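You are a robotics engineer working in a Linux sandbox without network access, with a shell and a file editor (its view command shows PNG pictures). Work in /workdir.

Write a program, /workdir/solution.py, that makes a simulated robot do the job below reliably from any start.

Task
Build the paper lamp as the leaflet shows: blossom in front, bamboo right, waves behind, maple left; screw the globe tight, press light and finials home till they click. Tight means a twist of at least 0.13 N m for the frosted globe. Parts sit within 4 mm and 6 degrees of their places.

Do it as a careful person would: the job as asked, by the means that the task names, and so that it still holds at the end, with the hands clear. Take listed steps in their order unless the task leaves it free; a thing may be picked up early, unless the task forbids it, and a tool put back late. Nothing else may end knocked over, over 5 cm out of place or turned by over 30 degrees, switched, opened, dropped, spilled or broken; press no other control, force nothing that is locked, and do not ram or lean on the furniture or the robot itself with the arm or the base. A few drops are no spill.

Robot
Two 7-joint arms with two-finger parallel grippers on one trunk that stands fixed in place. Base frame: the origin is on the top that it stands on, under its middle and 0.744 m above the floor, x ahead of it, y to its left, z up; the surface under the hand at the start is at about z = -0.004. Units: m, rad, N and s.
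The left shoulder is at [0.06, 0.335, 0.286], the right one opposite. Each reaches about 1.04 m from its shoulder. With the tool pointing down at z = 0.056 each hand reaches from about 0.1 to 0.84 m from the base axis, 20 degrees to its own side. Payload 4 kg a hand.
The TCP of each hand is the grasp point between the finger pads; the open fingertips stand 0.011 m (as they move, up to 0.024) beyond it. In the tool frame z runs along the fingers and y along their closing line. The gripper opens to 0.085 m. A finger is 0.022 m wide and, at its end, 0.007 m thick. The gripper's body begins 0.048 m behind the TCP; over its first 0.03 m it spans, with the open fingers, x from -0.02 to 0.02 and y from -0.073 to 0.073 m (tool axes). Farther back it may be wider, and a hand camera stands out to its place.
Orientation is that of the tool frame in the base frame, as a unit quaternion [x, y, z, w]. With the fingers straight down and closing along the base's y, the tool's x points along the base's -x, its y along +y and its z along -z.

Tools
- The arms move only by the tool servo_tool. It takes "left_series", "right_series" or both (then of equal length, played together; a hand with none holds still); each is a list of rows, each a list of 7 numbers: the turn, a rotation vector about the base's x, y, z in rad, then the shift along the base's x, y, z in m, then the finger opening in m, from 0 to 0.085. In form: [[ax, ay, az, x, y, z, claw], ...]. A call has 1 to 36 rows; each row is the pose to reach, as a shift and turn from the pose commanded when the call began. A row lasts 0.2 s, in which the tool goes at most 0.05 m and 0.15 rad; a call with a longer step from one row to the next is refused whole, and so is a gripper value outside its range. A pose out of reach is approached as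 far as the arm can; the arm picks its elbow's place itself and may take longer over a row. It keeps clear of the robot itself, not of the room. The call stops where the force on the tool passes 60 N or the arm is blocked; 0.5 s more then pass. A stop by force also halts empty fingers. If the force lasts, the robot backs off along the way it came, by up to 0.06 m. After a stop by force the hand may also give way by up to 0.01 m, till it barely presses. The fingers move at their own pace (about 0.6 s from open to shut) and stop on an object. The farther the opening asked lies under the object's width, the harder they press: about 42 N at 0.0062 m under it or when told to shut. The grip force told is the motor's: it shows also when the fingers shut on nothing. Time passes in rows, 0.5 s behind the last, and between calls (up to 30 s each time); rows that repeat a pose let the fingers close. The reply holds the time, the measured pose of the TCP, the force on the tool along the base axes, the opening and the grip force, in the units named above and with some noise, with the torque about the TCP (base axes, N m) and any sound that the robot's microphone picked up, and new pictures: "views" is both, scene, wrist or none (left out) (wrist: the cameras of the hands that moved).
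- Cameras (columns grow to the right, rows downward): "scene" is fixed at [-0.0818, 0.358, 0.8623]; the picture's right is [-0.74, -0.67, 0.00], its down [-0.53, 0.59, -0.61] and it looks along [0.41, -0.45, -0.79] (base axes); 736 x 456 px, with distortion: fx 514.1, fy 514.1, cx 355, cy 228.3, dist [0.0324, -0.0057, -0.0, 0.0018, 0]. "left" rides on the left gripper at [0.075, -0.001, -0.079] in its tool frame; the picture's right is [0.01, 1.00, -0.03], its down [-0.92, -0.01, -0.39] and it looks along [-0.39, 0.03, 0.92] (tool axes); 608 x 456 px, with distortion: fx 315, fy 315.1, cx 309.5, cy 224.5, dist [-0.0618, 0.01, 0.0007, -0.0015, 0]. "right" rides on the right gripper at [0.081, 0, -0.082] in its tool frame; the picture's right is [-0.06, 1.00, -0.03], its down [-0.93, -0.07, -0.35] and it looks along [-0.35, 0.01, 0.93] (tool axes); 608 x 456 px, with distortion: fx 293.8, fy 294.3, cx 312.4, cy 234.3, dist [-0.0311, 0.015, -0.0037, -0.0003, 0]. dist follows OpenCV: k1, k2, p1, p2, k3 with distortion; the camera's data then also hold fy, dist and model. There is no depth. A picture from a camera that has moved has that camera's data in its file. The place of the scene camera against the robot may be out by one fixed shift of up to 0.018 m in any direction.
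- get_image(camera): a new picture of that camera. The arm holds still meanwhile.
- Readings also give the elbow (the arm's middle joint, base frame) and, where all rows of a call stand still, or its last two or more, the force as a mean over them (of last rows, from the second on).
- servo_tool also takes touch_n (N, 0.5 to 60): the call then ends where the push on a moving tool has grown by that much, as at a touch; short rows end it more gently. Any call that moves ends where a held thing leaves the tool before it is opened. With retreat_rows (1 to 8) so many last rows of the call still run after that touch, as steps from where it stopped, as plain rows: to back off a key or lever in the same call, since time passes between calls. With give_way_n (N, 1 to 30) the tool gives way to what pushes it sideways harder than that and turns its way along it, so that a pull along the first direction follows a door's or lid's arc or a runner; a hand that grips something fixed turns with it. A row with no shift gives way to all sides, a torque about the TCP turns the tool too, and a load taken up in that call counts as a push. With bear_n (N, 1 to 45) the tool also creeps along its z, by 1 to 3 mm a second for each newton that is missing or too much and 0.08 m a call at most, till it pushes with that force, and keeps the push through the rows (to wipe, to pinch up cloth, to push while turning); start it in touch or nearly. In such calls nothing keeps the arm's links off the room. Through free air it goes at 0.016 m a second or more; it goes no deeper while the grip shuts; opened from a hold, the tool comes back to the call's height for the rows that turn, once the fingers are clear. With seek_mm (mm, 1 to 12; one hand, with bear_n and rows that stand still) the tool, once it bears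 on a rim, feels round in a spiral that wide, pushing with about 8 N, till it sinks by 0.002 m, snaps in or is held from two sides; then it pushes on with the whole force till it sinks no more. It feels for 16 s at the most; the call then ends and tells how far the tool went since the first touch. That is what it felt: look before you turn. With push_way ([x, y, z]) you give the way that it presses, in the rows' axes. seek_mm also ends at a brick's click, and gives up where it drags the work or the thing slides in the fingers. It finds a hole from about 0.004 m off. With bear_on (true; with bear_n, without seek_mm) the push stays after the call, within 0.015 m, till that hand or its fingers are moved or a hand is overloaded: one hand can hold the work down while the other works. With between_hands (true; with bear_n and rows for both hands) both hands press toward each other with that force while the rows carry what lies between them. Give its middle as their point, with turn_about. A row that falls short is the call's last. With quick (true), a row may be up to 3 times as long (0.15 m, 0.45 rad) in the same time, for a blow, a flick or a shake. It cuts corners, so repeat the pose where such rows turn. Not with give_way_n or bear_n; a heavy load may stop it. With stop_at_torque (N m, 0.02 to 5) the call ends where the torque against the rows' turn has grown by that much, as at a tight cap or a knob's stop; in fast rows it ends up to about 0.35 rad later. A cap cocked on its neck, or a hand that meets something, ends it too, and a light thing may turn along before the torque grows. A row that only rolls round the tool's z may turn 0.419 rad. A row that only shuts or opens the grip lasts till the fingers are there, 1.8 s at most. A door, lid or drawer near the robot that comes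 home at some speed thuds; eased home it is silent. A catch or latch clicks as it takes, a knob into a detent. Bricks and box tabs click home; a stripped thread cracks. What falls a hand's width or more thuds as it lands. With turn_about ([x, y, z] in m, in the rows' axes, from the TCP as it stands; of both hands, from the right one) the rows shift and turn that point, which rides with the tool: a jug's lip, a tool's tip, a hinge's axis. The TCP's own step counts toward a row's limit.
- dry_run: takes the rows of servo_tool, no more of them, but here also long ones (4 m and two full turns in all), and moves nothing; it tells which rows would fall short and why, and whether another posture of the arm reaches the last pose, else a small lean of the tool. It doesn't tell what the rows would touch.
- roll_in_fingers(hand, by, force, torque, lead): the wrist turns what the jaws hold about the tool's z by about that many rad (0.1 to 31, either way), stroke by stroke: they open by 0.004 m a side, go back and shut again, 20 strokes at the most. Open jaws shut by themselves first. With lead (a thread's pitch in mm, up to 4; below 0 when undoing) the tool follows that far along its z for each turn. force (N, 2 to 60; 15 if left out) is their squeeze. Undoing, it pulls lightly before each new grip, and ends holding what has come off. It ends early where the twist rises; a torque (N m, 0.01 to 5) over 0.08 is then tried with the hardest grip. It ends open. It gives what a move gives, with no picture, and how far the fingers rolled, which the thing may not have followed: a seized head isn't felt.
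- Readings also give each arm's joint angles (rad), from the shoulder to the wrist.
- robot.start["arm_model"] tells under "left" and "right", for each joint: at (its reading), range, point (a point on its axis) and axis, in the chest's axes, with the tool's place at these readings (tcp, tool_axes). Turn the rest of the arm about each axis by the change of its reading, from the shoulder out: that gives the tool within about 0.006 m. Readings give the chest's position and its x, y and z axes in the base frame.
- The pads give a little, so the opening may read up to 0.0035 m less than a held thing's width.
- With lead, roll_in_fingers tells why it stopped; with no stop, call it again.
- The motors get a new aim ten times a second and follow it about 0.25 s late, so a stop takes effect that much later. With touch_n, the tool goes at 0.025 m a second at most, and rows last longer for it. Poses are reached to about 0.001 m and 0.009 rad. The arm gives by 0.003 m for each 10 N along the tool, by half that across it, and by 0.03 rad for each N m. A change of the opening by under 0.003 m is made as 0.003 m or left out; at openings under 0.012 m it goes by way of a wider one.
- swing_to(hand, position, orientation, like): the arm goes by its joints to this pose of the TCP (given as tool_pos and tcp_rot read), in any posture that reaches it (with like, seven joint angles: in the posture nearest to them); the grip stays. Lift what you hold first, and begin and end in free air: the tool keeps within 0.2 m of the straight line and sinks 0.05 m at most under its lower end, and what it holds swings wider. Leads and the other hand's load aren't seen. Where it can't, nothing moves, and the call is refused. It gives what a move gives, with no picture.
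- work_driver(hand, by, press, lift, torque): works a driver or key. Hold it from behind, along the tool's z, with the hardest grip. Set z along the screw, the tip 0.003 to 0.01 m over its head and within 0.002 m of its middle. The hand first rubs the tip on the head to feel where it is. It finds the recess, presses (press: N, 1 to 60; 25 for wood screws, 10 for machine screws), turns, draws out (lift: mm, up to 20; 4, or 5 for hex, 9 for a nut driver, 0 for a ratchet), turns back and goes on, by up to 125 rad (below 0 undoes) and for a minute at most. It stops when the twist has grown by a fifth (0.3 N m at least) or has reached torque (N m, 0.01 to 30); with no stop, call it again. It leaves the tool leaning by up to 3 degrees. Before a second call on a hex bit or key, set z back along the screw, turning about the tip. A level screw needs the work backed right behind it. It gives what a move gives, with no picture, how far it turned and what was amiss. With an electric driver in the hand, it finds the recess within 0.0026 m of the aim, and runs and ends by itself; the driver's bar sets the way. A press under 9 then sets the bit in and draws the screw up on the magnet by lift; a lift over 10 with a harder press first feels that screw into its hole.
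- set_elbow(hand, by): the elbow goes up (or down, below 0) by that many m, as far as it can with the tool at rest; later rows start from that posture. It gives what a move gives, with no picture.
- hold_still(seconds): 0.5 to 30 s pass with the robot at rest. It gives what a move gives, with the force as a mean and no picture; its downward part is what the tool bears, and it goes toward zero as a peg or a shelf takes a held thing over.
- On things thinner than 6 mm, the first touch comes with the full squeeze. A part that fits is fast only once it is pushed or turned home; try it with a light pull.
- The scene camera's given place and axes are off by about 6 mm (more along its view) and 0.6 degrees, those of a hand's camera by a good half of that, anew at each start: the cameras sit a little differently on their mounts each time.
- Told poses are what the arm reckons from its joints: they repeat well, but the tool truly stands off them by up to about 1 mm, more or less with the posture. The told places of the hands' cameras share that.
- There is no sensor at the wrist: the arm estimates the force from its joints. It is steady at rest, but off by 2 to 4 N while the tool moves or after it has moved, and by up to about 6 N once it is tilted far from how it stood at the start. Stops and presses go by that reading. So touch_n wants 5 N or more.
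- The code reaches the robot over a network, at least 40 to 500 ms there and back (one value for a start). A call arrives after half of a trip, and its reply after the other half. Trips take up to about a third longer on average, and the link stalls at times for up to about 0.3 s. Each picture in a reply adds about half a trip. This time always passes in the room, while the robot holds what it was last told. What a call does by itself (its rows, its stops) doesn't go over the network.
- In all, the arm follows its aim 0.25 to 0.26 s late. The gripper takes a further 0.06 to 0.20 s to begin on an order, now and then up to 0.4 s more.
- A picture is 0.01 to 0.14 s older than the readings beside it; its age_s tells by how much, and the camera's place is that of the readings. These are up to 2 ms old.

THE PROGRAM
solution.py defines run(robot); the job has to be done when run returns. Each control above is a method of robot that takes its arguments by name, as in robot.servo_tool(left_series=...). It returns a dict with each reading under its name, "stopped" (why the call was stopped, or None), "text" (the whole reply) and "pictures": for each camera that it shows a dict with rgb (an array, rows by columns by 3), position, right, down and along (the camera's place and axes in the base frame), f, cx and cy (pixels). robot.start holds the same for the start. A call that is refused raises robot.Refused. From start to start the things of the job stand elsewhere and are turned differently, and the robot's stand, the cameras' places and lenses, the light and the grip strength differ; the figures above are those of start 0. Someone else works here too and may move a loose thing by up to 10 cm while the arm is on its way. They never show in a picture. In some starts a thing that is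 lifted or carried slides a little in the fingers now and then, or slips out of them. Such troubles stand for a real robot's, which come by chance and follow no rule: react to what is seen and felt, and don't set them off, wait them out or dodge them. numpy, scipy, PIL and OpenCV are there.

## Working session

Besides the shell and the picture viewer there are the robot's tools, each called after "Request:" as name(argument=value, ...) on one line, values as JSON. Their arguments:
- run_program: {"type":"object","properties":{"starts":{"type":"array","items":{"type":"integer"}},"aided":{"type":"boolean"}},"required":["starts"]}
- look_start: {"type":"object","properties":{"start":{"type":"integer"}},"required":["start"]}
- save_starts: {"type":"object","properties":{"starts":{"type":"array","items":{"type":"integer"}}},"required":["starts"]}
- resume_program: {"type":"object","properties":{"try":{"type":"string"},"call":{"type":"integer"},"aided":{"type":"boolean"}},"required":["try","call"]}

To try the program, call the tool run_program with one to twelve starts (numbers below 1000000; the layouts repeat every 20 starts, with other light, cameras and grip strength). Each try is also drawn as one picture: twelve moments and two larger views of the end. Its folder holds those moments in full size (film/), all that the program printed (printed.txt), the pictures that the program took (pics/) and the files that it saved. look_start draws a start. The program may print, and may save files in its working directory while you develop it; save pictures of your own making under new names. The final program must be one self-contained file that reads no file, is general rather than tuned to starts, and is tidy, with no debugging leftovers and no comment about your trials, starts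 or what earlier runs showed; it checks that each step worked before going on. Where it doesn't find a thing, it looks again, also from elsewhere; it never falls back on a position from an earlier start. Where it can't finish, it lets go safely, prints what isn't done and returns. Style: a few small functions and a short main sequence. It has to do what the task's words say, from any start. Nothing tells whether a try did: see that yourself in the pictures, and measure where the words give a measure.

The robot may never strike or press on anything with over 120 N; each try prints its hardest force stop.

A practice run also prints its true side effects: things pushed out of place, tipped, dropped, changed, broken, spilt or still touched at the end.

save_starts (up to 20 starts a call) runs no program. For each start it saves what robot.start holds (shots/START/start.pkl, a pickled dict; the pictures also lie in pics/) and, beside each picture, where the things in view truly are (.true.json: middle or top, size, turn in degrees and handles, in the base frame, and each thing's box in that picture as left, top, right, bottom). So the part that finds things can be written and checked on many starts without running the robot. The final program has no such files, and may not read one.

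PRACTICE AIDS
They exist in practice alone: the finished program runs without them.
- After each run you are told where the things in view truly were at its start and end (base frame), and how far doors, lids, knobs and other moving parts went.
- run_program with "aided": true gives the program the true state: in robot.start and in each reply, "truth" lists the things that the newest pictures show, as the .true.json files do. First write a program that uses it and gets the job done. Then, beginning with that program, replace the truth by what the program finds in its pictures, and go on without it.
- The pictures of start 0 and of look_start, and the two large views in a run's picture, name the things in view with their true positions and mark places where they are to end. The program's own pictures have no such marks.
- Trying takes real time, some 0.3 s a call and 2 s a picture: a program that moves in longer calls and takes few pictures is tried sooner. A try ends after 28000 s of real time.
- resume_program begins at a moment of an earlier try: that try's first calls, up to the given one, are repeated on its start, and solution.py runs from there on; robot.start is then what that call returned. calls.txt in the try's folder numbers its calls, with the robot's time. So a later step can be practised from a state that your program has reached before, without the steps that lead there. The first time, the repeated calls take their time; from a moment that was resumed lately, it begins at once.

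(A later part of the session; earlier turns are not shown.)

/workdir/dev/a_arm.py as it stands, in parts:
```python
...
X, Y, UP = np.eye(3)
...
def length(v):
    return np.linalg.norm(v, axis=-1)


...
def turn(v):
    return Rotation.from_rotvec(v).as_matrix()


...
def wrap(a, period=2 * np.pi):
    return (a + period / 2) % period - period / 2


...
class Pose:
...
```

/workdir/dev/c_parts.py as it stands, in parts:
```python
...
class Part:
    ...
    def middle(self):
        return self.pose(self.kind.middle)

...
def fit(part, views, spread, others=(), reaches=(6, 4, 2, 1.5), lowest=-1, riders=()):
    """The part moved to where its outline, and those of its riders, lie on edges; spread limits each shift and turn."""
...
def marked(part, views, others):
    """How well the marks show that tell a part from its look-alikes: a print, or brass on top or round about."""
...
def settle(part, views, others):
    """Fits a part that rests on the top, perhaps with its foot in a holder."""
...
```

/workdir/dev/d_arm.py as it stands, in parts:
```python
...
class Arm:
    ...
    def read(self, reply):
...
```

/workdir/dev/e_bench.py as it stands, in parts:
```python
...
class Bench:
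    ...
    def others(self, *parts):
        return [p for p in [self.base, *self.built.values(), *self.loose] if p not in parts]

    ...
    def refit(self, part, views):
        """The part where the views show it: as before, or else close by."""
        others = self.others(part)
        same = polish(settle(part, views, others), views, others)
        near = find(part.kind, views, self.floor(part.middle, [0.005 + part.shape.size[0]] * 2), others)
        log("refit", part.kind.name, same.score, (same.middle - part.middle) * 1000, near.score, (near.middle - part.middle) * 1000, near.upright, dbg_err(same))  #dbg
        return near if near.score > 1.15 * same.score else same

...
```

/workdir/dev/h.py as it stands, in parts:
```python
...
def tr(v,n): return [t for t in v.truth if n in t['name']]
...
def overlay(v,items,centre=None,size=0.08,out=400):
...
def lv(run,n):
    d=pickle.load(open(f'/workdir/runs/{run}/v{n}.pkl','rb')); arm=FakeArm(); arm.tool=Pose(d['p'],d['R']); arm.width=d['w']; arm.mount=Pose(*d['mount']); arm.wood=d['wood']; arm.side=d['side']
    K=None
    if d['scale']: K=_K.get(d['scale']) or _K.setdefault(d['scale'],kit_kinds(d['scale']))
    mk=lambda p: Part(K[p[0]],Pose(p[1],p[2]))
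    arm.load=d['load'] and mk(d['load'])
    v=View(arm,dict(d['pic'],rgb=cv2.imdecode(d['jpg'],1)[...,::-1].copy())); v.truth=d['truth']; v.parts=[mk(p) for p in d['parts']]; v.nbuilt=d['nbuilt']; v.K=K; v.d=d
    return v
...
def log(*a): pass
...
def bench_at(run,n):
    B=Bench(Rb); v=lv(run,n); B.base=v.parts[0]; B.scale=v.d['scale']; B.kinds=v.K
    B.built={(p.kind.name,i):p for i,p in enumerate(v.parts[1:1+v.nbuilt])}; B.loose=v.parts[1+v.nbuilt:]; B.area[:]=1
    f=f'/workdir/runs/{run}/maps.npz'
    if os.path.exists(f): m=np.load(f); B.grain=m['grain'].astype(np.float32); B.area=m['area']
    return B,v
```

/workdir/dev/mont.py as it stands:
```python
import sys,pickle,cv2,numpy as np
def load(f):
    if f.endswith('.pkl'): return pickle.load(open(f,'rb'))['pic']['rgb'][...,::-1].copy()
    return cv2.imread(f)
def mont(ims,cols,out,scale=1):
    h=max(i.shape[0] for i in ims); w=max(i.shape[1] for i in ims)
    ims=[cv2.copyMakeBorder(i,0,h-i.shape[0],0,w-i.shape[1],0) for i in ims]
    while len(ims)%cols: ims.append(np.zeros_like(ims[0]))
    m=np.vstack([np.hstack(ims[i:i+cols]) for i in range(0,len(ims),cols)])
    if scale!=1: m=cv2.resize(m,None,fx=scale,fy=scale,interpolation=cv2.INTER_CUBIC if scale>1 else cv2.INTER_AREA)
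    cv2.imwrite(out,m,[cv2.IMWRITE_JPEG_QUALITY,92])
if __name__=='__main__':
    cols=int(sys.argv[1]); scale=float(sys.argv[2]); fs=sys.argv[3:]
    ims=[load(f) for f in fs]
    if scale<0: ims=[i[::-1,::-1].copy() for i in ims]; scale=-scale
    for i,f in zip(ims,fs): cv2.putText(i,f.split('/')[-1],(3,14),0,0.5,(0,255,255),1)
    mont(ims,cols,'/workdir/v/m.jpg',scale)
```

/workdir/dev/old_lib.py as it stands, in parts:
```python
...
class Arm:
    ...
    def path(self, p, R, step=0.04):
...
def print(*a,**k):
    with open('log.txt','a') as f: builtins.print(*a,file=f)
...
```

```bash
cd /workdir; dev/lg 018/10 'BUILT|MISHAP|RETRY|globe|finial|STATE' | head -120
```

```text
94 #16 notice globe [.259 .171 .033] True .612 err[-.605 .227 -.523]
94 #16 notice finial [.203 .039 .018] True .500 -
94 #16 notice finial [.252 .078 .018] True .495 -
94 #16 notice finial [.181 .166 .017] True .529 -
94 #16 notice finial [.172 .132 .017] True .547 -
94 #16 STATE 19 call 45
240 #31 BUILT light [.532 .436 .296 .301] [.132 .099 -.268] err[.345 -.610 -.270] cpu 19.129
240 #31 STATE 18 call 114
240 #31 STEP ('globe', 0)
240 #31 PLAN globe [.259 .171 .033] 2.400 right [.0 .0 -1.0] .000 -> [.295 -.069 .064]
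248 #33 refit globe .399 [.154 -.580 .014] .399 [.148 -.650 -.112] True err[-.451 -.353 -.509]
251 #34 refit globe .307 [.059 -.008 .074] .224 [.032 -.037 -.044] True err[-.392 -.361 -.435]
266 #36   load globe [-.500 .000 .002] err[.000 .017 -.334] tilt1
368 #36   globe [-.5 -.2 1.3] .190 .200
374 #38 BUILT globe [.552 .521 .261 .233] [.068 -.293 .210] err[-.270 -.258 -.201] cpu 20.603
374 #38 STATE 17 call 147
431 #45 BUILT post [.430 .406 .395 .374] [.323 -.131 .175] err[-.514 .439 -.033] cpu 22.720
431 #45 STATE 16 call 178
464 #52 BUILT post [.451 .438 .421 .405] [.475 -.173 .427] err[-.222 .692 -.010] cpu 24.195
464 #52 STATE 15 call 202
500 #59 BUILT post [.346 .356 .334 .318] [.153 -.129 .484] err[-.419 .266 -.007] cpu 25.795
500 #59 STATE 14 call 226
537 #66 BUILT post [.371 .347 .345 .330] [.432 -.194 .261] err[-.091 .378 .009] cpu 27.156
537 #66 STATE 13 call 250
591 #73 BUILT slat [.277 .239 .220 .138] [-.153 -.048 .013] err[.209 .371 .006] cpu 28.303
591 #73 STATE 12 call 278
641 #78 RETRY the slat caught on a post
652 #80 RETRY the slat caught on a post
675 #84 BUILT slat [.325 .208 .165 .154] [-.001 .002 -.294] err[-.602 .131 .056] cpu 29.803
675 #84 STATE 11 call 320
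724 #91 BUILT slat [.365 .261 .160 .175] [.013 .004 -.256] err[.4 -1.2 .0] cpu 30.781
724 #91 STATE 10 call 346
777 #98 BUILT slat [.430 .298 .208 .192] [-.054 .172 -.140] err[.3 -.8 .1] cpu 31.937
777 #98 STATE 9 call 372
829 #105 BUILT panel [.538 .480 .447 .330] [-.151 -.415 .307] err[.144 .394 -.029] cpu 32.706
829 #105 STATE 8 call 399
879 #112 BUILT panel [.500 .377 .372 .304] [-.026 .129 .408] err[-.576 -.336 .001] cpu 33.491
879 #112 STATE 7 call 426
934 #119 BUILT panel [.554 .416 .412 .344] [.282 .135 -.327] err[-.325 .128 .015] cpu 34.227
934 #119 STATE 6 call 453
983 #126 BUILT panel [.424 .331 .359 .317] [-.255 -.249 .148] err[1.5 .2 .0] cpu 34.972
983 #126 STATE 5 call 480
1019 #131 RETRY the frame did not bear where it should
1029 #133 RETRY the frame did not bear where it should
1040 #135 RETRY the frame did not bear where it should
1051 #137 RETRY the frame did not bear where it should
1051 #137 MISHAP the frame did not bear where it should
1100 #143 RETRY the frame did not bear where it should
1110 #145 RETRY the frame did not bear where it should
1121 #147 RETRY the frame did not bear where it should
1132 #149 RETRY the frame did not bear where it should
1132 #149 MISHAP the frame did not bear where it should
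1185 #157 BUILT frame [.293 .295 .177 .136] [-.3 .6 1.5] err[.1 -.9 -1.6] cpu 45.292
1185 #157 STATE 4 call 604
1185 #157 STEP ('finial', 0)
1185 #157 PLAN finial [.252 .078 .018] 8.222 left [.0 .0 -1.0] .000 -> [.363 -.104 .187]
1195 #159 refit finial .600 [.544 .389 .357] .587 [.545 .491 .672] True -
1197 #160 refit finial .589 [-.066 -.096 .491] .577 [-.2 .0 .8] True -
1212 #162   load finial [-.5 .0 1.5] -
1217 #162   finial [.6 -.6 2.3]
1223 #164 BUILT finial [.332 .267 .170 .112] [-.413 .552 .284] - cpu 47.746
1223 #164 STATE 3 call 628
1223 #164 STEP ('finial', 1)
1223 #164 PLAN finial [.203 .039 .018] 9.071 left [.0 .0 -1.0] .000 -> [.331 -.001 .187]
1242 #166 refit finial .565 [.248 -.101 -.040] .558 [.227 -.078 .020] True -
1245 #167 refit finial .525 [.065 -.102 -.497] .515 [.070 -.179 -.545] True -
1263 #169   load finial [-1.0 .0 1.0] -
1269 #169   finial [.3 -.7 1.5]
1278 #171 BUILT finial [.438 .220 .188 .081] [.391 .003 -.005] - cpu 49.905
1278 #171 STATE 2 call 656
1278 #171 STEP ('finial', 2)
1278 #171 PLAN finial [.181 .166 .017] 9.497 right [.0 .0 -1.0] .000 -> [.259 -.136 .187]
1299 #173 refit finial .522 [.7 -1.3 -1.2] .524 [.7 -1.3 -1.3] True -
1302 #174 refit finial .484 [-.284 -.003 .290] .472 [-.3 .3 .7] True -
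1316 #176   load finial [-.001 .000 -.500] -
1322 #176   finial [.383 .281 .661]
1328 #178 BUILT finial [.283 .167 .138 .091] [.562 -.295 .105] - cpu 51.515
1328 #178 STATE 1 call 684
1328 #178 STEP ('finial', 3)
1328 #178 PLAN finial [.172 .132 .017] 9.869 right [.0 .0 -1.0] .000 -> [.226 -.033 .187]
1333 #180 refit finial .492 [.5 -.8 .2] .495 [.7 -.7 .9] True -
1336 #181 refit finial .477 [-.035 .280 -.423] .481 [-.062 .199 -.533] True -
1349 #183   load finial [.5 .0 -1.0] -
1355 #183   finial [.198 .361 .501]
1361 #185 BUILT finial [.362 .309 .211 .146] [-.402 .402 .392] - cpu 52.693
```

```bash
cd /workdir; for s in 2 4 5 7 8 9 11 104 3 10; do echo == $s; dev/lg 018/$s 'notice post' | head -4; done; cat dev/sv.py dev/h.py; ls runs/018_start5 | grep -v pkl; cat runs/018_start5/calls.txt | sed -n '168,205p' | cut -c1-200
```

```text
== 2
103 #16 notice post [.408 .069 .084] True .578 err[.311 -.177 .653]
103 #16 notice post [.337 .071 .084] True .557 err[-.146 -.253 .648]
103 #16 notice post [.406 .017 .084] True .501 err[-.7 .0 .6]
103 #16 notice post [.335 .018 .084] True .457 err[.246 -.648 .509]
== 4
102 #16 notice post [.415 .083 .091] True .573 err[.4 .7 -.6]
102 #16 notice post [.411 .140 .092] True .510 err[-.4 .8 -.3]
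102 #16 notice post [.338 .076 .092] True .517 err[-.3 .9 -.4]
102 #16 notice post [.333 .133 .092] True .381 err[-.1 .9 -.5]
== 5
95 #16 notice post [.421 .071 .088] True .473 err[-.4 .0 .9]
95 #16 notice post [.440 .127 .088] True .422 err[.3 -.3 .9]
95 #16 notice post [.367 .114 .088] True .373 err[-.2 .3 .8]
95 #16 notice post [.376 .060 .088] True .355 err[.1 .2 .9]
== 7
97 #16 notice post [.391 .059 .081] True .461 err[-.8 1.1 .1]
97 #16 notice post [.325 .035 .081] True .373 err[-.664 .453 .333]
97 #16 notice post [.374 .108 .081] True .375 err[-.349 .620 .111]
97 #16 notice post [.308 .084 .081] True .299 err[-.4 .9 .3]
== 8
95 #14 notice post [.427 -.065 .078] True .448 err[1.0 .7 .3]
95 #14 notice post [.492 -.007 .079] True .430 err[.9 .9 .6]
95 #14 notice post [.422 -.014 .078] True .365 err[1.1 .6 .3]
95 #14 notice post [.497 -.059 .078] True .339 err[.8 .2 .3]
== 9
108 #16 notice post [.437 .003 .078] True .483 err[-.4 .1 .8]
108 #16 notice post [.368 .017 .078] True .532 err[-.5 .2 1.0]
108 #16 notice post [.447 .054 .078] True .478 err[-.1 .7 .8]
108 #16 notice post [.378 .068 .078] True .444 err[.1 -.4 .8]
== 11
97 #14 notice post [.446 -.045 .084] True .565 err[-.616 .242 .426]
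97 #14 notice post [.444 .007 .085] True .490 err[-.434 .302 .615]
97 #14 notice post [.375 -.049 .085] True .497 err[-.5 .3 .8]
97 #14 notice post [.349 -.014 .085] True .410 err[.1 .0 .8]
== 104
86 #16 notice post [.416 .081 .092] True .706 err[.6 -1.0 .0]
86 #16 notice post [.411 .138 .093] True .596 err[-.4 -.9 .5]
86 #16 notice post [.338 .075 .092] True .533 err[.195 -.299 .056]
86 #16 notice post [.333 .132 .092] True .539 err[.188 -.297 .376]
== 3
105 #16 notice post [.508 .052 .097] True .509 err[-1.0 .2 .4]
105 #16 notice post [.429 .056 .098] True .537 err[-1.3 .2 .7]
105 #16 notice post [.432 .114 .098] True .532 err[-.086 .281 .558]
105 #16 notice post [.511 .110 .098] True .521 err[-1.1 .3 .6]
== 10
94 #16 notice post [.412 .155 .099] True .538 err[.085 -.008 .602]
94 #16 notice post [.428 .098 .098] True .591 err[-.3 .8 .1]
94 #16 notice post [.349 .077 .098] True .519 err[.3 .8 .4]
94 #16 notice post [.334 .134 .098] True .489 err[-.315 -.084 .130]
# sv.py cols out run:n[:size[:what]] ...   what: load | part index | none ; size 0 = whole picture; trailing ! = no overlay
from h import *
cols,out=map(int,sys.argv[1:3]); ims=[]; run=None
for a in sys.argv[3:]:
    bare=a.endswith('!'); p=a.rstrip('!').split(':'); run=p[0].replace('/','_start') or run; v=lv(run,int(p[1])); size=float(p[2]) if len(p)>2 else 0
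    items=[] if bare else [(q.shape,q.pose) for q in v.parts]+[(q.shape,q.pose,(255,0,255)) for q in v.load]
    c=None
    if size:
        c=v.tool(UP*0.015)
        if len(p)>3: c=v.parts[int(p[3])].middle if p[3].lstrip('-').isdigit() else vec(*map(float,p[3].split(',')))
    im=overlay(v,items,c,size,out)
    if not size and out!=456: im=cv2.resize(im,(out*4//3,out),interpolation=cv2.INTER_AREA)
    cv2.putText(im,f'{run[9:]}:{p[1]}',(3,12),0,0.4,(0,255,255),1); ims.append(im)
mont(ims,cols,'/workdir/v/m.jpg')
# offline harness
import sys,pickle,glob,os,time
sys.path.insert(0,'/workdir/dev')
for _f in sorted(glob.glob('/workdir/dev/[a-g]_*.py')): exec(compile(open(_f).read(),_f,'exec'))
from mont import mont
np.set_printoptions(precision=2, suppress=True, linewidth=200)
class FakeArm: mount=None; load=None
def load_view(arm,f):
    d=pickle.load(open(f,'rb')); pic=d['pic']; arm.tool=Pose(d['p'],d['R']); arm.width=d['w']
    cam=Pose(pic['position'],Rotation.from_matrix(np.array([pic['right'],pic['down'],pic['along']]).T).as_matrix())
    if arm.mount is None: arm.mount=arm.tool.inv@cam
    v=View(arm,pic); v.truth=d['truth']; v.name=f; v.told=arm.tool.inv@cam; return v
def tr(v,n): return [t for t in v.truth if n in t['name']]
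def calibrated(d,side,redo=False):
    arm=FakeArm(); c=f'{d}/{side}_cal.cache'
    if os.path.exists(c) and not redo:
        m,b,s,q=pickle.load(open(c,'rb')); arm.mount=Pose(*m); return arm,Pose(*b),s,q
    vs=[load_view(arm,f) for f in sorted(glob.glob(f'{d}/{side}cal*.pkl')+glob.glob(f'{d}/{side}over.pkl'))]
    t=tr(vs[-1],'lamp base')[0]; mount_from_pads(arm,vs)
    b,s,q=calibrate(arm,vs,Pose([*t['centre'][:2],-0.004],turn(UP*wrap(np.radians(t['yaw']+2),np.pi/2))),t['size'][0]/.138*1.02)
    pickle.dump(((arm.mount.p,arm.mount.R),(b.p,b.R),s,q),open(c,'wb')); return arm,b,s,q
def overlay(v,items,centre=None,size=0.08,out=400):
    if centre is None: z=1; o=np.zeros(2); im=v.lens['rgb'][...,::-1]
    else:
        h=size/2*v.lens['f']/v.camera.inv(centre)[2]; o=v.project(centre)-h; z=out/2/h
        im=cv2.warpAffine(v.lens['rgb'][...,::-1].copy(),np.c_[np.eye(2)*z,-o*z],(out,out),flags=cv2.INTER_CUBIC)
    im=(255*(im/255.)**.7).astype(np.uint8).copy()
    for sh,pose,*col in items:
        P,_=sh.outline(pose.inv(v.camera.p)); outer=np.ones(len(P),bool)
        if len(P) and hasattr(v,'parts') and not col: P=P[v.shows(pose(P),[q for q in v.parts if q.pose is not pose])]
        for u,k in zip((v.project(pose(P))-o)*z,outer): cv2.circle(im,(int(u[0]*8),int(u[1]*8)),8 if centre is not None else 4,col[0] if col else (0,255,0) if k else (255,255,0),-1,cv2.LINE_AA,3)
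    return im
SETS=sorted(glob.glob('/workdir/runs/003*')+glob.glob('/workdir/runs/007*'))
def backproject(v,uv,z):
    P=vec(0.3,0,z); L=v.lens; d=v.camera.R@vec((uv[0]-L['cx'])/L['f'],(uv[1]-L['cy'])/L['f'],1); P=v.camera.p+d*(z-v.camera.p[2])/d[2]
    for _ in range(5):
        u=v.project(P); J=np.c_[v.project(P+X*1e-4)-u,v.project(P+Y*1e-4)-u]/1e-4; P[:2]+=np.linalg.solve(J,np.array(uv)-u)
    return P
def all_views(d,side):
    arm,b,s,q=calibrated(d,side)
    return arm,b,s,{os.path.basename(f)[1:-4]:load_view(arm,f) for f in sorted(glob.glob(f'{d}/{side}*.pkl'))}
def true_parts(views):
    out=[]
    for v in views:
        for t in v.truth:
            k=[k for k in('base','light','globe','finial','post','slat','panel','frame') if k in t['name']]
            if k and not any(o[0]==k[0] and length(vec(*o[2]['centre'])-t['centre'])<0.005 for o in out):
                out.append((k[0],Pose([*t['centre'][:2],t['foot_top_z'][0]],turn(UP*np.radians(t['yaw']))),t))
    return out
def set_wood(arm,views,b,s):
    P=b(np.array(circle(33,30,n=24))*s/1000); arm.wood=np.median(hue(np.concatenate([v.colours(P)[v.shows(P)] for v in views])),0)
_K={}
def lv(run,n):
    d=pickle.load(open(f'/workdir/runs/{run}/v{n}.pkl','rb')); arm=FakeArm(); arm.tool=Pose(d['p'],d['R']); arm.width=d['w']; arm.mount=Pose(*d['mount']); arm.wood=d['wood']; arm.side=d['side']
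    K=None
    if d['scale']: K=_K.get(d['scale']) or _K.setdefault(d['scale'],kit_kinds(d['scale']))
    mk=lambda p: Part(K[p[0]],Pose(p[1],p[2]))
    arm.load=d['load'] and mk(d['load'])
    v=View(arm,dict(d['pic'],rgb=cv2.imdecode(d['jpg'],1)[...,::-1].copy())); v.truth=d['truth']; v.parts=[mk(p) for p in d['parts']]; v.nbuilt=d['nbuilt']; v.K=K; v.d=d
    return v
def dbg_read(a): pass
def log(*a): pass
class Rb: start=pickle.load(open('/workdir/shots/0/start.pkl','rb'))
def bench_at(run,n):
    B=Bench(Rb); v=lv(run,n); B.base=v.parts[0]; B.scale=v.d['scale']; B.kinds=v.K
    B.built={(p.kind.name,i):p for i,p in enumerate(v.parts[1:1+v.nbuilt])}; B.loose=v.parts[1+v.nbuilt:]; B.area[:]=1
    f=f'/workdir/runs/{run}/maps.npz'
    if os.path.exists(f): m=np.load(f); B.grain=m['grain'].astype(np.float32); B.area=m['area']
    return B,v
calls.txt
film
film.png
log.txt
maps.npz
pics
printed.txt
solution.py
168 424.0 s get_image
169 426.3 s servo_tool
170 426.4 s get_image
171 428.2 s servo_tool
172 428.3 s get_image
173 430.7 s servo_tool
174 430.9 s get_image
175 432.8 s servo_tool
176 435.5 s servo_tool
177 436.9 s servo_tool
178 438.2 s servo_tool
179 439.7 s servo_tool
180 441.5 s servo_tool
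181 441.7 s get_image
182 445.2 s servo_tool
183 445.4 s get_image
184 448.7 s servo_tool
185 448.9 s get_image
186 450.3 s servo_tool
187 456.2 s swing_to
188 457.7 s servo_tool
189 457.8 s get_image
190 462.3 s servo_tool
191 462.4 s get_image
192 464.2 s servo_tool
193 464.4 s get_image
194 466.7 s servo_tool
195 466.9 s get_image
196 468.6 s servo_tool
197 471.2 s servo_tool
198 472.7 s servo_tool
199 474.4 s servo_tool
200 476.6 s servo_tool
201 477.8 s servo_tool
202 487.4 s swing_to
203 488.9 s servo_tool
204 489.1 s get_image
205 491.2 s servo_tool
```

```bash
cd /workdir/dev; python3 sv.py 3 ../v/m.jpg 018/5:53 018/5:54 018/5:55 018/2:46 018/2:55 018/2:92; ls -la ../v/m.jpg
```

```text
-rw-r--r-- 1 agent agent 116192 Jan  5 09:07 ../v/m.jpgTraceback (most recent call last):
  File "/workdir/dev/sv.py", line 3, in <module>
    cols,out=map(int,sys.argv[1:3]); ims=[]; run=None
    ^^^^^^^^
ValueError: invalid literal for int() with base 10: '../v/m.jpg'
```

```bash
cd /workdir/dev; python3 sv.py 3 456 018/5:39 018/5:41 018/5:46 018/2:39 018/2:41 018/2:46
```

```text
(no output)
```

View /workdir/v/m.jpg

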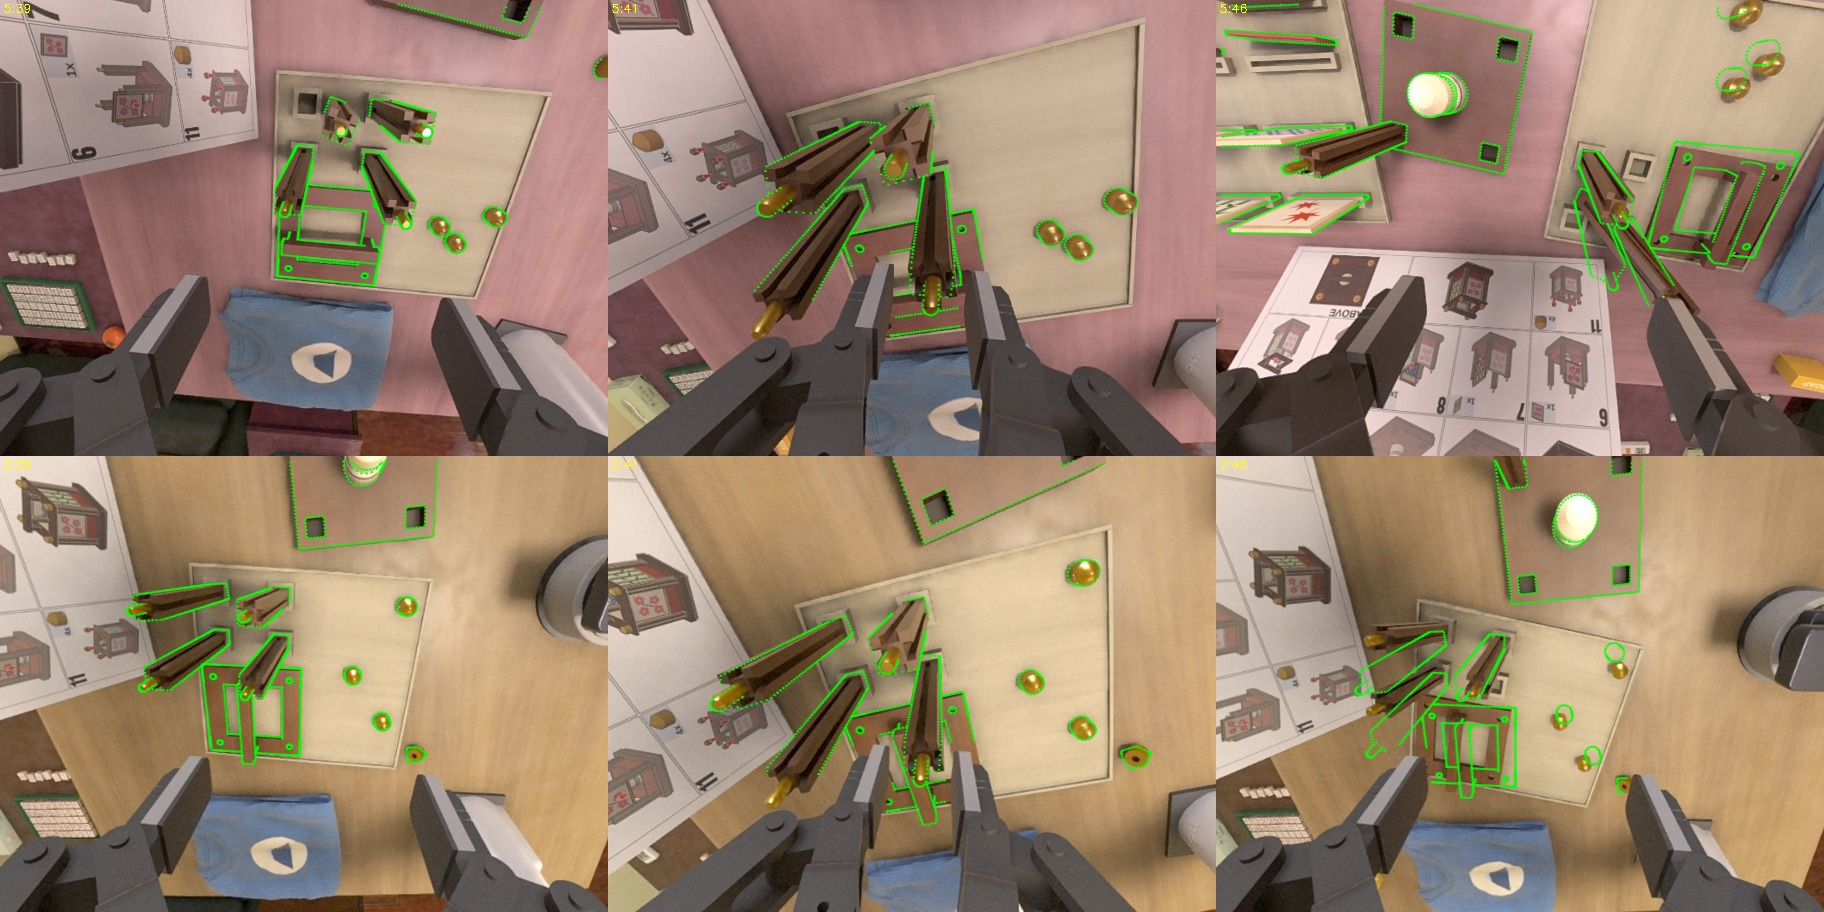

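```bash
cd /workdir; for s in 2 4 5 7 8 9 11 104; do echo == $s; dev/lg 018/$s | awk '/STEP \(.post/{f=1} f' | grep -E 'swing|PLAN|MISHAP|>|REFUSED|load' | head -9; done; awk '$2>385 && $2<412' runs/018_start5/calls.txt
```

```text
== 2
479 #38 PLAN post [.337 .071 .084] 1.735 left [.0 .0 -1.0] .000 -> [.312 -.142 .009]
490 #39 swing [.1 .2 -.8 1.7 .1 1.3 .6] [.7 .3 .0 1.5 .0 1.3 .9]
511 #43   load post [-1.0 .0 1.0] err[-1.3 .2 .7]
517 #43    > l [.311 -.142 .140] F [3.3 1.5 .0] TOUCH
523 #45 PLAN post [.335 .018 .084] 1.864 left [.0 .0 -1.0] .000 -> [.300 -.048 .010]
529 #47 MISHAP the post lies differently
529 #47 PLAN post [.326 .016 .084] 1.850 left [.0 .0 -1.0] .000 -> [.300 -.048 .010]
555 #52   load post [-1.0 .0 1.0] err[-.9 -.3 1.4]
561 #52    > l [.299 -.048 .140] F [.6 -1.0 1.5] TOUCH
== 4
531 #45 PLAN post [.333 .133 .092] 1.569 left [.0 .0 -1.0] .000 -> [.282 -.106 .011]
556 #48 MISHAP the fingers missed the post
575 #52 PLAN post [.332 .131 .092] 1.570 left [.0 .0 -1.0] .000 -> [.282 -.106 .011]
597 #55 MISHAP the fingers missed the post
616 #59 PLAN post [.332 .131 .092] 1.570 left [.0 .0 -1.0] .000 -> [.282 -.106 .011]
638 #62 MISHAP the fingers missed the post
656 #66 PLAN post [.333 .133 .092] 1.568 left [.0 .0 -1.0] .000 -> [.282 -.106 .011]
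678 #69 MISHAP the fingers missed the post
697 #73 PLAN post [.333 .133 .092] 1.567 left [.0 .0 -1.0] .000 -> [.282 -.106 .011]
== 5
385 #38 PLAN post [.367 .114 .088] 1.706 left [.0 .0 -1.0] .000 -> [.395 -.146 .010]
403 #41 swing [.3 .2 -.4 1.3 .1 1.6 .9] [.9 .8 .0 .5 .0 1.9 2.2]
411 #43   load post [-2.5 .0 2.0] err[-.9 .1 .9] tilt1
415 #43    > l [.394 -.146 .164] F [.7 .8 .9] TOUCH
418 #43    > l [.395 -.146 .146] F [-1.2 -1.6 1.3] TOUCH
424 #45 PLAN post [.376 .060 .088] 1.852 left [.0 .0 -1.0] .000 -> [.392 -.046 .010]
438 #48 MISHAP the fingers missed the post
450 #51 swing [1.1 .3 .6 1.6 -.2 1.3 -.6] [.7 .3 .0 1.6 .0 1.3 -2.3]
458 #52 PLAN post [.372 .059 .087] 1.849 left [.0 .0 -1.0] .000 -> [.392 -.046 .010]
== 7
402 #38 PLAN post [.308 .084 .081] 1.635 left [.0 .0 -1.0] .000 -> [.288 -.183 .008]
425 #43   load post [-1.5 .0 -1.5] err[4.1 1.6 -5.9]
430 #43    > l [.286 -.183 .149] F [-.3 .5 1.0] TOUCH
435 #45   load post [-1.0 .0 .5] err[5.9 1.1 -3.7]
440 #45    > l [.287 -.183 .149] F [-.100 .400 -.300] TOUCH
445 #47   load post [-1.0 .0 .5] err[6.6 1.7 -4.2]
450 #47    > l [.286 -.184 .149] F [-1.4 .2 -.1] TOUCH
455 #49   load post [-1.0 .0 .5] err[6.0 1.2 -4.6]
460 #49    > l [.287 -.183 .149] F [-.6 -.3 -.7] TOUCH
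== 8
392 #36 PLAN post [.427 -.065 .078] 2.012 right [.0 .0 -1.0] .000 -> [.384 -.226 .005]
396 #37 swing [1.1 .3 .5 1.6 -.1 1.3 -2.0] [.6 .5 .0 1.3 .0 1.4 -2.0]
415 #41   load post [-1.0 .0 -.0] err[-.458 -.447 .214]
418 #41    > r [.383 -.226 .153] F [.0 .4 .8] TOUCH
425 #41    > r [.386 -.228 .134] F [-.1 .5 1.5] went: [.0019, -.0022, -.0186]|STOP it sank and bears again, or is held from two sides
426 #41    > r [.386 -.228 .134] F [-.4 .7 .7] TOUCH
432 #43 PLAN post [.422 -.014 .078] 2.114 right [.0 .0 -1.0] .000 -> [.356 -.136 .006]
437 #45 MISHAP the post was not where it had been
439 #45 swing [.7 .5 -.2 1.2 .1 1.4 -.8] [.7 .4 .0 1.4 .0 1.3 2.3]
== 9
454 #40 PLAN post [.378 .068 .078] 1.856 left [.0 .0 -1.0] .000 -> [.304 -.150 .004]
478 #43 MISHAP the fingers missed the post
481 #43 swing [.5 .3 -.2 1.6 .1 1.2 -.1] [.7 .3 .0 1.6 -.0 1.3 2.4]
500 #46 swing [1.1 .3 .6 1.6 -.2 1.3 -.6] [.7 .3 .0 1.6 -.0 1.3 -2.3]
528 #51 PLAN post [.378 .069 .078] 1.854 left [.0 .0 -1.0] .000 -> [.304 -.150 .004]
538 #52 swing [.0 .3 -.9 1.7 .2 1.3 .8] [.6 .4 .0 1.4 -.0 1.3 1.1]
553 #54 MISHAP the fingers missed the post
590 #62 PLAN post [.378 .068 .078] 1.856 left [.0 .0 -1.0] .000 -> [.304 -.150 .004]
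611 #65 MISHAP the fingers missed the post
== 11
438 #36 PLAN post [.375 -.049 .085] 1.879 right [.0 .0 -1.0] .000 -> [.297 -.257 .011]
448 #36 swing [-1.0 .0 -.2 1.4 .0 1.7 2.5] [.8 .2 .0 1.6 .0 1.3 -2.3]
490 #41   load post [-1.5 .0 -.0] err[.3 .2 1.1] tilt1
495 #41    > r [.298 -.257 .159] F [.2 -.3 1.8] TOUCH
502 #41    > r [.296 -.257 .141] F [.7 -.5 2.1] went: [-.0024, -.0004, -.0188]|STOP it sank and bears again, or is held from two sides
504 #41    > r [.296 -.257 .141] F [.8 -.3 2.3] TOUCH
511 #43 PLAN post [.349 -.014 .085] 1.901 right [.0 .0 -1.0] .000 -> [.313 -.163 .011]
519 #45 MISHAP the post was not where it had been
522 #45 swing [.9 .4 .0 1.4 -.0 1.4 -.7] [.8 .3 .0 1.6 -.0 1.3 2.4]
== 104
344 #34 PLAN post [.333 .132 .092] 1.568 left [.0 .0 -1.0] .000 -> [.280 -.107 .011]
347 #34 swing [1.1 -.2 .1 1.8 .0 1.6 -1.2] [-.8 .0 .0 1.5 .0 1.7 2.5]
378 #37 swing [.0 .1 -.7 1.4 .1 1.6 .8] [1.0 .5 .0 .8 .0 1.8 2.0]
385 #39   load post [-.499 .000 .501] err[.4 .1 1.2]
391 #39    > l [.281 -.107 .153] F [-1.5 1.1 .1] TOUCH
396 #41 PLAN post [.338 .075 .092] 1.712 left [.0 .0 -1.0] .000 -> [.275 -.003 .011]
418 #46   load post [-.498 .000 .502] err[.380 .131 .695]
424 #46    > l [.275 -.003 .153] F [-1.6 1.2 .5] TOUCH
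429 #48 PLAN post [.411 .138 .093] 1.787 left [.0 .0 -1.0] .000 -> [.178 -.113 .011]
143 387.6 s servo_tool
144 387.8 s get_image
145 389.5 s servo_tool
146 389.7 s get_image
147 392.1 s servo_tool
148 392.3 s get_image
149 394.1 s servo_tool
150 396.8 s servo_tool
151 398.2 s servo_tool
152 399.9 s servo_tool
153 401.8 s servo_tool
154 403.1 s servo_tool
155 407.6 s swing_to
156 408.9 s servo_tool
157 409.1 s get_image
158 411.2 s servo_tool
159 411.4 s get_image
```

View /workdir/runs/018_start5/film.png

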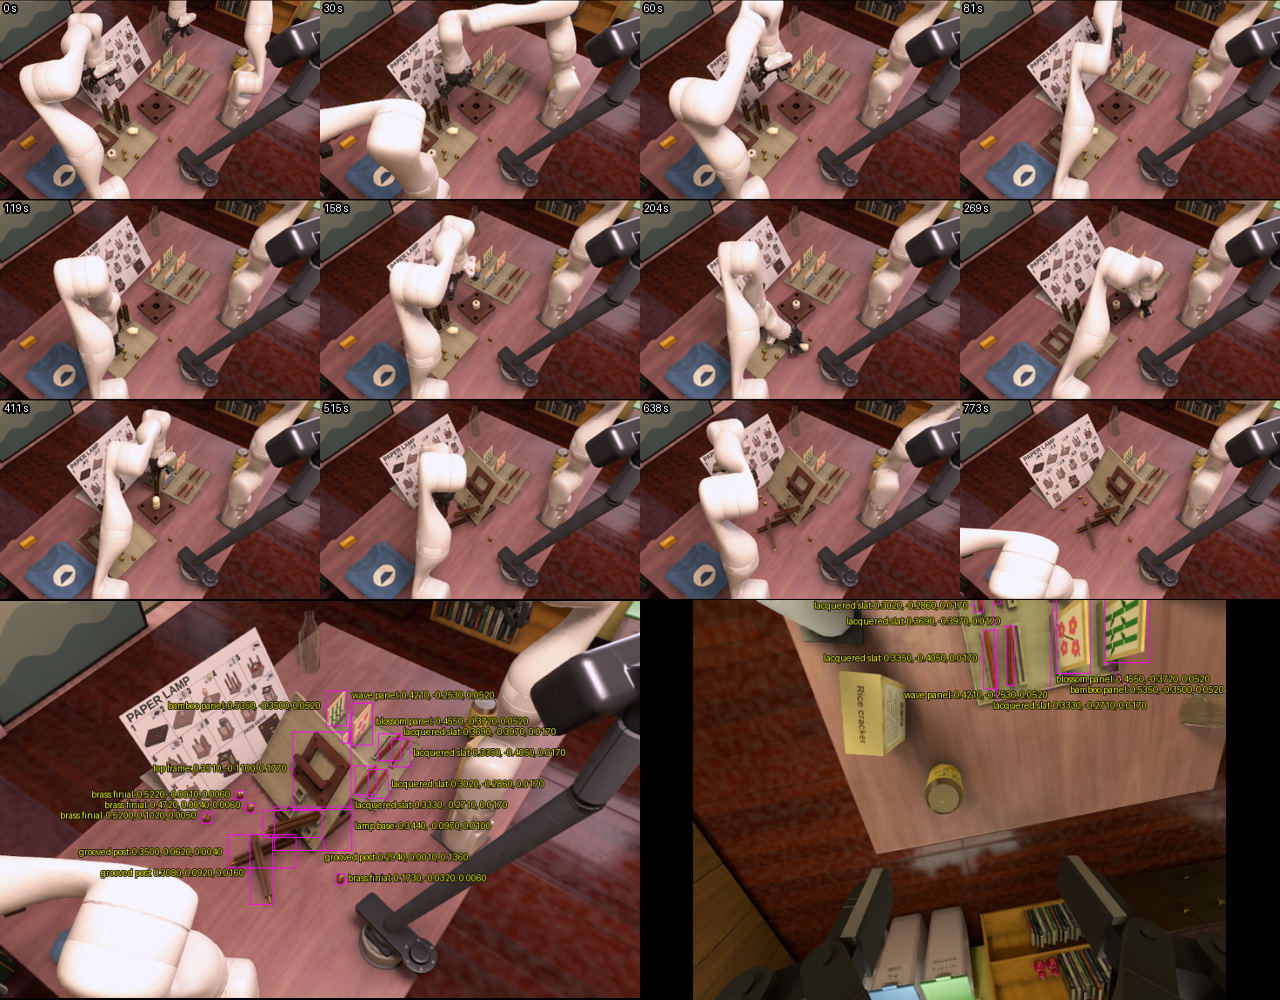

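```bash
cd /workdir/dev
cat > t_yaw0.py <<'E'
from h import *
import re
for s in (2,4,5,7,8,9,11,104):
    run=f'018_start{s}'; L=open(f'../runs/{run}/log.txt').read()
    ns=[int(n) for n in re.findall(r'#(\d+) refit post',L)][:4]
    out=[]
    for n in [17]+ns:
        v=lv(run,n); e=[]
        for p in v.parts[1+v.nbuilt:]:
            if p.kind.name=='post':
                T=tr(v,'post') or tr(lv(run,n-1),'post') or tr(lv(run,n-3),'post')
                if not T: continue
                t=min(T,key=lambda t:length(p.middle-t['centre']))
                e.append(int(wrap(np.degrees(np.arctan2(p.pose.R[1,0],p.pose.R[0,0]))-t['yaw'],90)))
        out.append((n,e))
    print(s,out)
E
OPENBLAS_NUM_THREADS=1 python3 t_yaw0.py; python3 - <<'E'
import sys; sys.path.insert(0,'/workdir/dev')
from h import *
ims=[]
for run,ns,c in (('018_start5',(39,40,41),(.367,.114)),('018_start2',(39,40,41),(.337,.071)),('018_start4',(46,47,48),(.333,.133)),('018_start9',(41,42,43),(.378,.068))):
    for n in ns:
        v=lv(run,n); p=min(v.parts,key=lambda p:length(p.middle[:2]-c))
        ims.append(overlay(v,[],p.pose(UP*.135*v.d['scale']),0.07,300))
mont(ims,6,'/workdir/v/m.jpg')
E
```

```text
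2 [(17, [0, 0, 7, 0]), (40, [0, 0, 7, 0]), (41, [0, -16, 7, 0]), (47, [8, 15, 7]), (49, [8, 15, 30])]
4 [(17, [-1, -1, 1, 0]), (47, [-1, -1, 1, 0]), (48, [-1, -1, 1, 36]), (54, [-1, -1, 1, 0]), (55, [-1, -1, 1, 36])]
5 [(17, [-1, 0, 0, 0]), (40, [-1, 0, 0, 0]), (41, [-1, 0, -16, 0]), (47, [9, 5, 6]), (48, [9, 5, 30])]
7 [(17, [0, 0, 0, -2]), (40, [0, 0, 0, -2]), (41, [0, 0, 0, -21]), (52, [16, 16, 14, 0]), (58, [16, 16, 14, 0])]
8 [(17, [0, 3, 0, 2]), (38, [0, 3, 0, 2]), (39, [-10, 3, 0, 2]), (45, [3, 0, 1]), (51, [3, 1, 0])]
9 [(17, [2, 2, 3, 1]), (42, [2, 2, 3, 1]), (43, [2, 2, 3, -42]), (53, [2, 2, 3, 3]), (54, [2, 2, 3, -38])]
11 [(17, [1, 0, 0, -1]), (38, [1, 0, 0, -1]), (39, [1, 0, 0, -1]), (45, [0, 0, 7]), (59, [0, 0])]
104 [(17, [-1, 0, -1, 0]), (36, [-1, 0, -1, 0]), (37, [-1, 0, -1, -15]), (43, [-1, 0, -1]), (44, [-1, 0, 0])]
```

View /workdir/v/m.jpg

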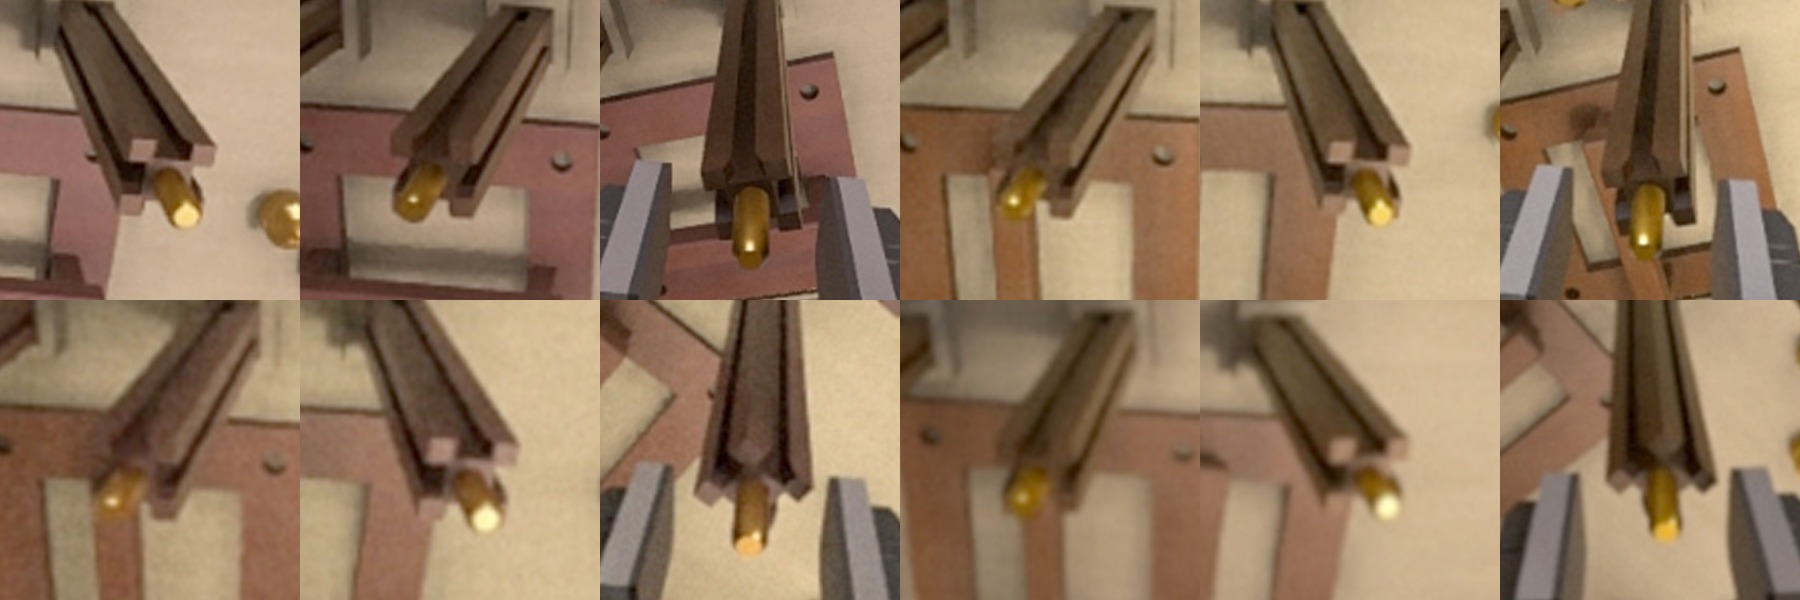

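```bash
cd /workdir/dev; cat > /tmp/y.py <<'E'
import sys; sys.path.insert(0,'/workdir/dev')
from h import *
ims=[]
for run,ns,c in (('018_start5',(39,40),(.367,.114)),('018_start2',(39,40),(.337,.071)),('018_start4',(46,47),(.333,.133)),('018_start9',(41,42),(.378,.068))):
    B,v=bench_at(run,ns[0]); vs=[lv(run,n) for n in ns]; p=min(B.loose,key=lambda p:length(p.middle[:2]-c)); o=B.others(p)
    yw=lambda q: round(wrap(np.degrees(np.arctan2(*(p.pose.R.T@q.pose.R)[1::-1,0])),90))
    r=[settle(Part(p.kind,p.pose@Pose(R=turn(UP*y))),vs,o) for y in (0,.4,.8,1.2)]
    print(run,[(yw(q),round(q.score,2),round(marked(q,vs,o),2)) for q in r], yw(B.refit(p,vs)))
    print('   ',[(yw(q),round(q.score,2)) for q in [fit(p,vs,(0.01,0.01,0.0004,.001,.001,.3),o,re,lowest=0.016) for re in ((6,),(6,4),(4,2),(2,1.5),(1.5,))]])
    for v in vs: ims.append(overlay(v,[(p.shape,p.pose),(p.shape,r[0].pose,(255,0,255))],p.pose(UP*.11*v.d['scale']),0.1,400))
mont(ims,4,'/workdir/v/m.jpg')
E
OPENBLAS_NUM_THREADS=1 python3 /tmp/y.py
```

```text
Traceback (most recent call last):
  File "/tmp/y.py", line 8, in <module>
    print(run,[(yw(q),round(q.score,2),round(marked(q,vs,o),2)) for q in r], yw(B.refit(p,vs)))
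                                                                                ~~~~~~~^^^^^^
  File "/workdir/dev/e_bench.py", line 147, in refit
    log("refit", part.kind.name, same.score, (same.middle - part.middle) * 1000, near.score, (near.middle - part.middle) * 1000, near.upright, dbg_err(same))  #dbg
                                                                                                                                               ^^^^^^^
NameError: name 'dbg_err' is not defined. Did you mean: 'dbg_read'?
```

View /workdir/v/m.jpg

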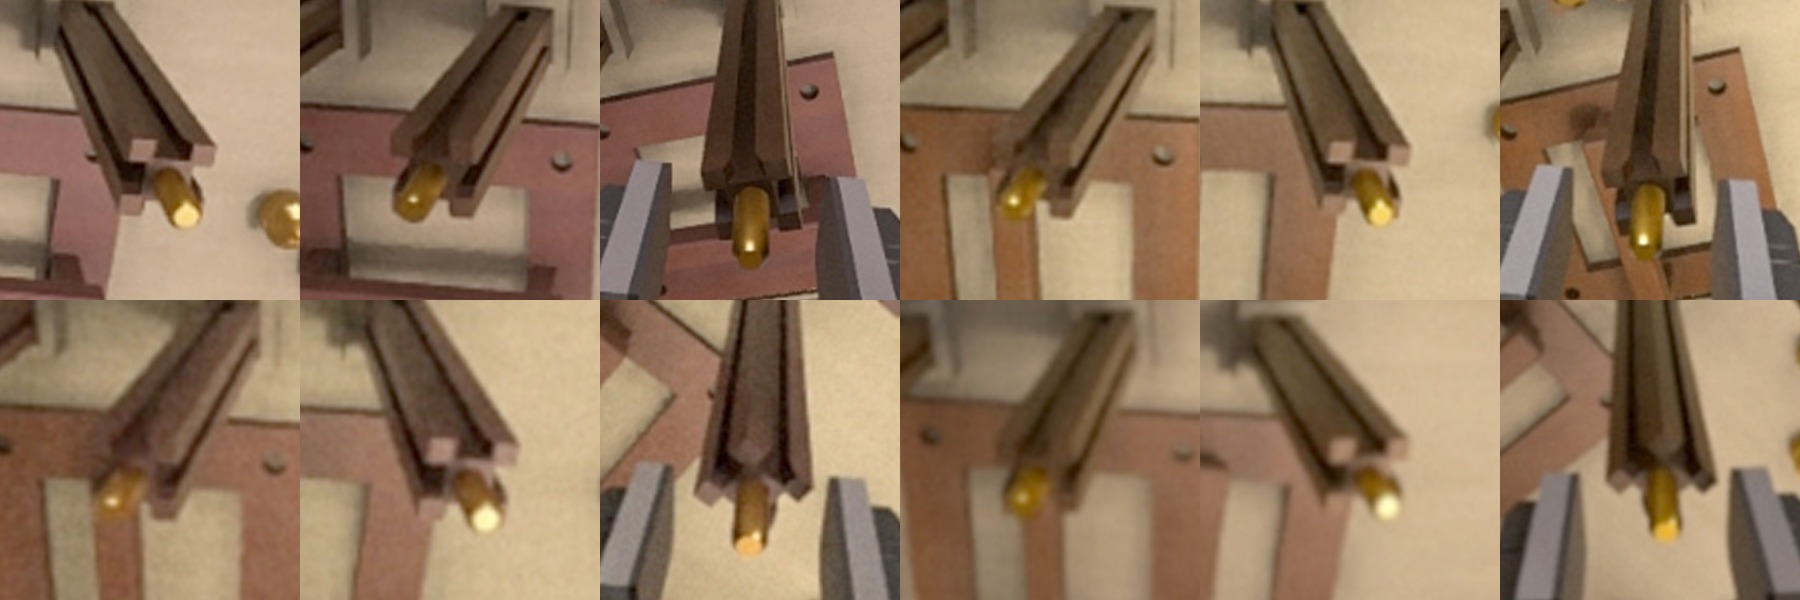

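```bash
cd /workdir/dev; echo "def dbg_err(p): return ''" >> h.py; OPENBLAS_NUM_THREADS=1 python3 /tmp/y.py
```

```text
018_start5 [(-17, np.float64(0.26), np.float32(1.01)), (37, np.float64(0.24), np.float32(1.06)), (40, np.float64(0.27), np.float32(1.04)), (-18, np.float64(0.26), np.float32(1.01))] -17
    [(-16, np.float64(0.19)), (-17, np.float64(0.25)), (-17, np.float64(0.25)), (0, np.float64(0.24)), (-1, np.float64(0.24))]
018_start2 [(-17, np.float64(0.3), np.float32(0.98)), (36, np.float64(0.33), np.float32(1.0)), (37, np.float64(0.33), np.float32(1.0)), (-17, np.float64(0.31), np.float32(0.98))] 36
    [(-9, np.float64(0.24)), (-14, np.float64(0.31)), (-16, np.float64(0.31)), (0, np.float64(0.29)), (-1, np.float64(0.28))]
018_start4 [(28, np.float64(0.18), np.float32(0.76)), (39, np.float64(0.26), np.float32(0.95)), (41, np.float64(0.25), np.float32(0.9)), (40, np.float64(0.25), np.float32(0.93))] 42
    [(8, np.float64(0.13)), (27, np.float64(0.25)), (-8, np.float64(0.24)), (0, np.float64(0.25)), (0, np.float64(0.25))]
018_start9 [(-1, np.float64(0.21), np.float32(0.97)), (27, np.float64(0.19), np.float32(0.76)), (-44, np.float64(0.26), np.float32(0.97)), (-43, np.float64(0.26), np.float32(0.97))] -43
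    [(-1, np.float64(0.12)), (1, np.float64(0.16)), (-6, np.float64(0.21)), (-1, np.float64(0.22)), (-1, np.float64(0.21))]
```

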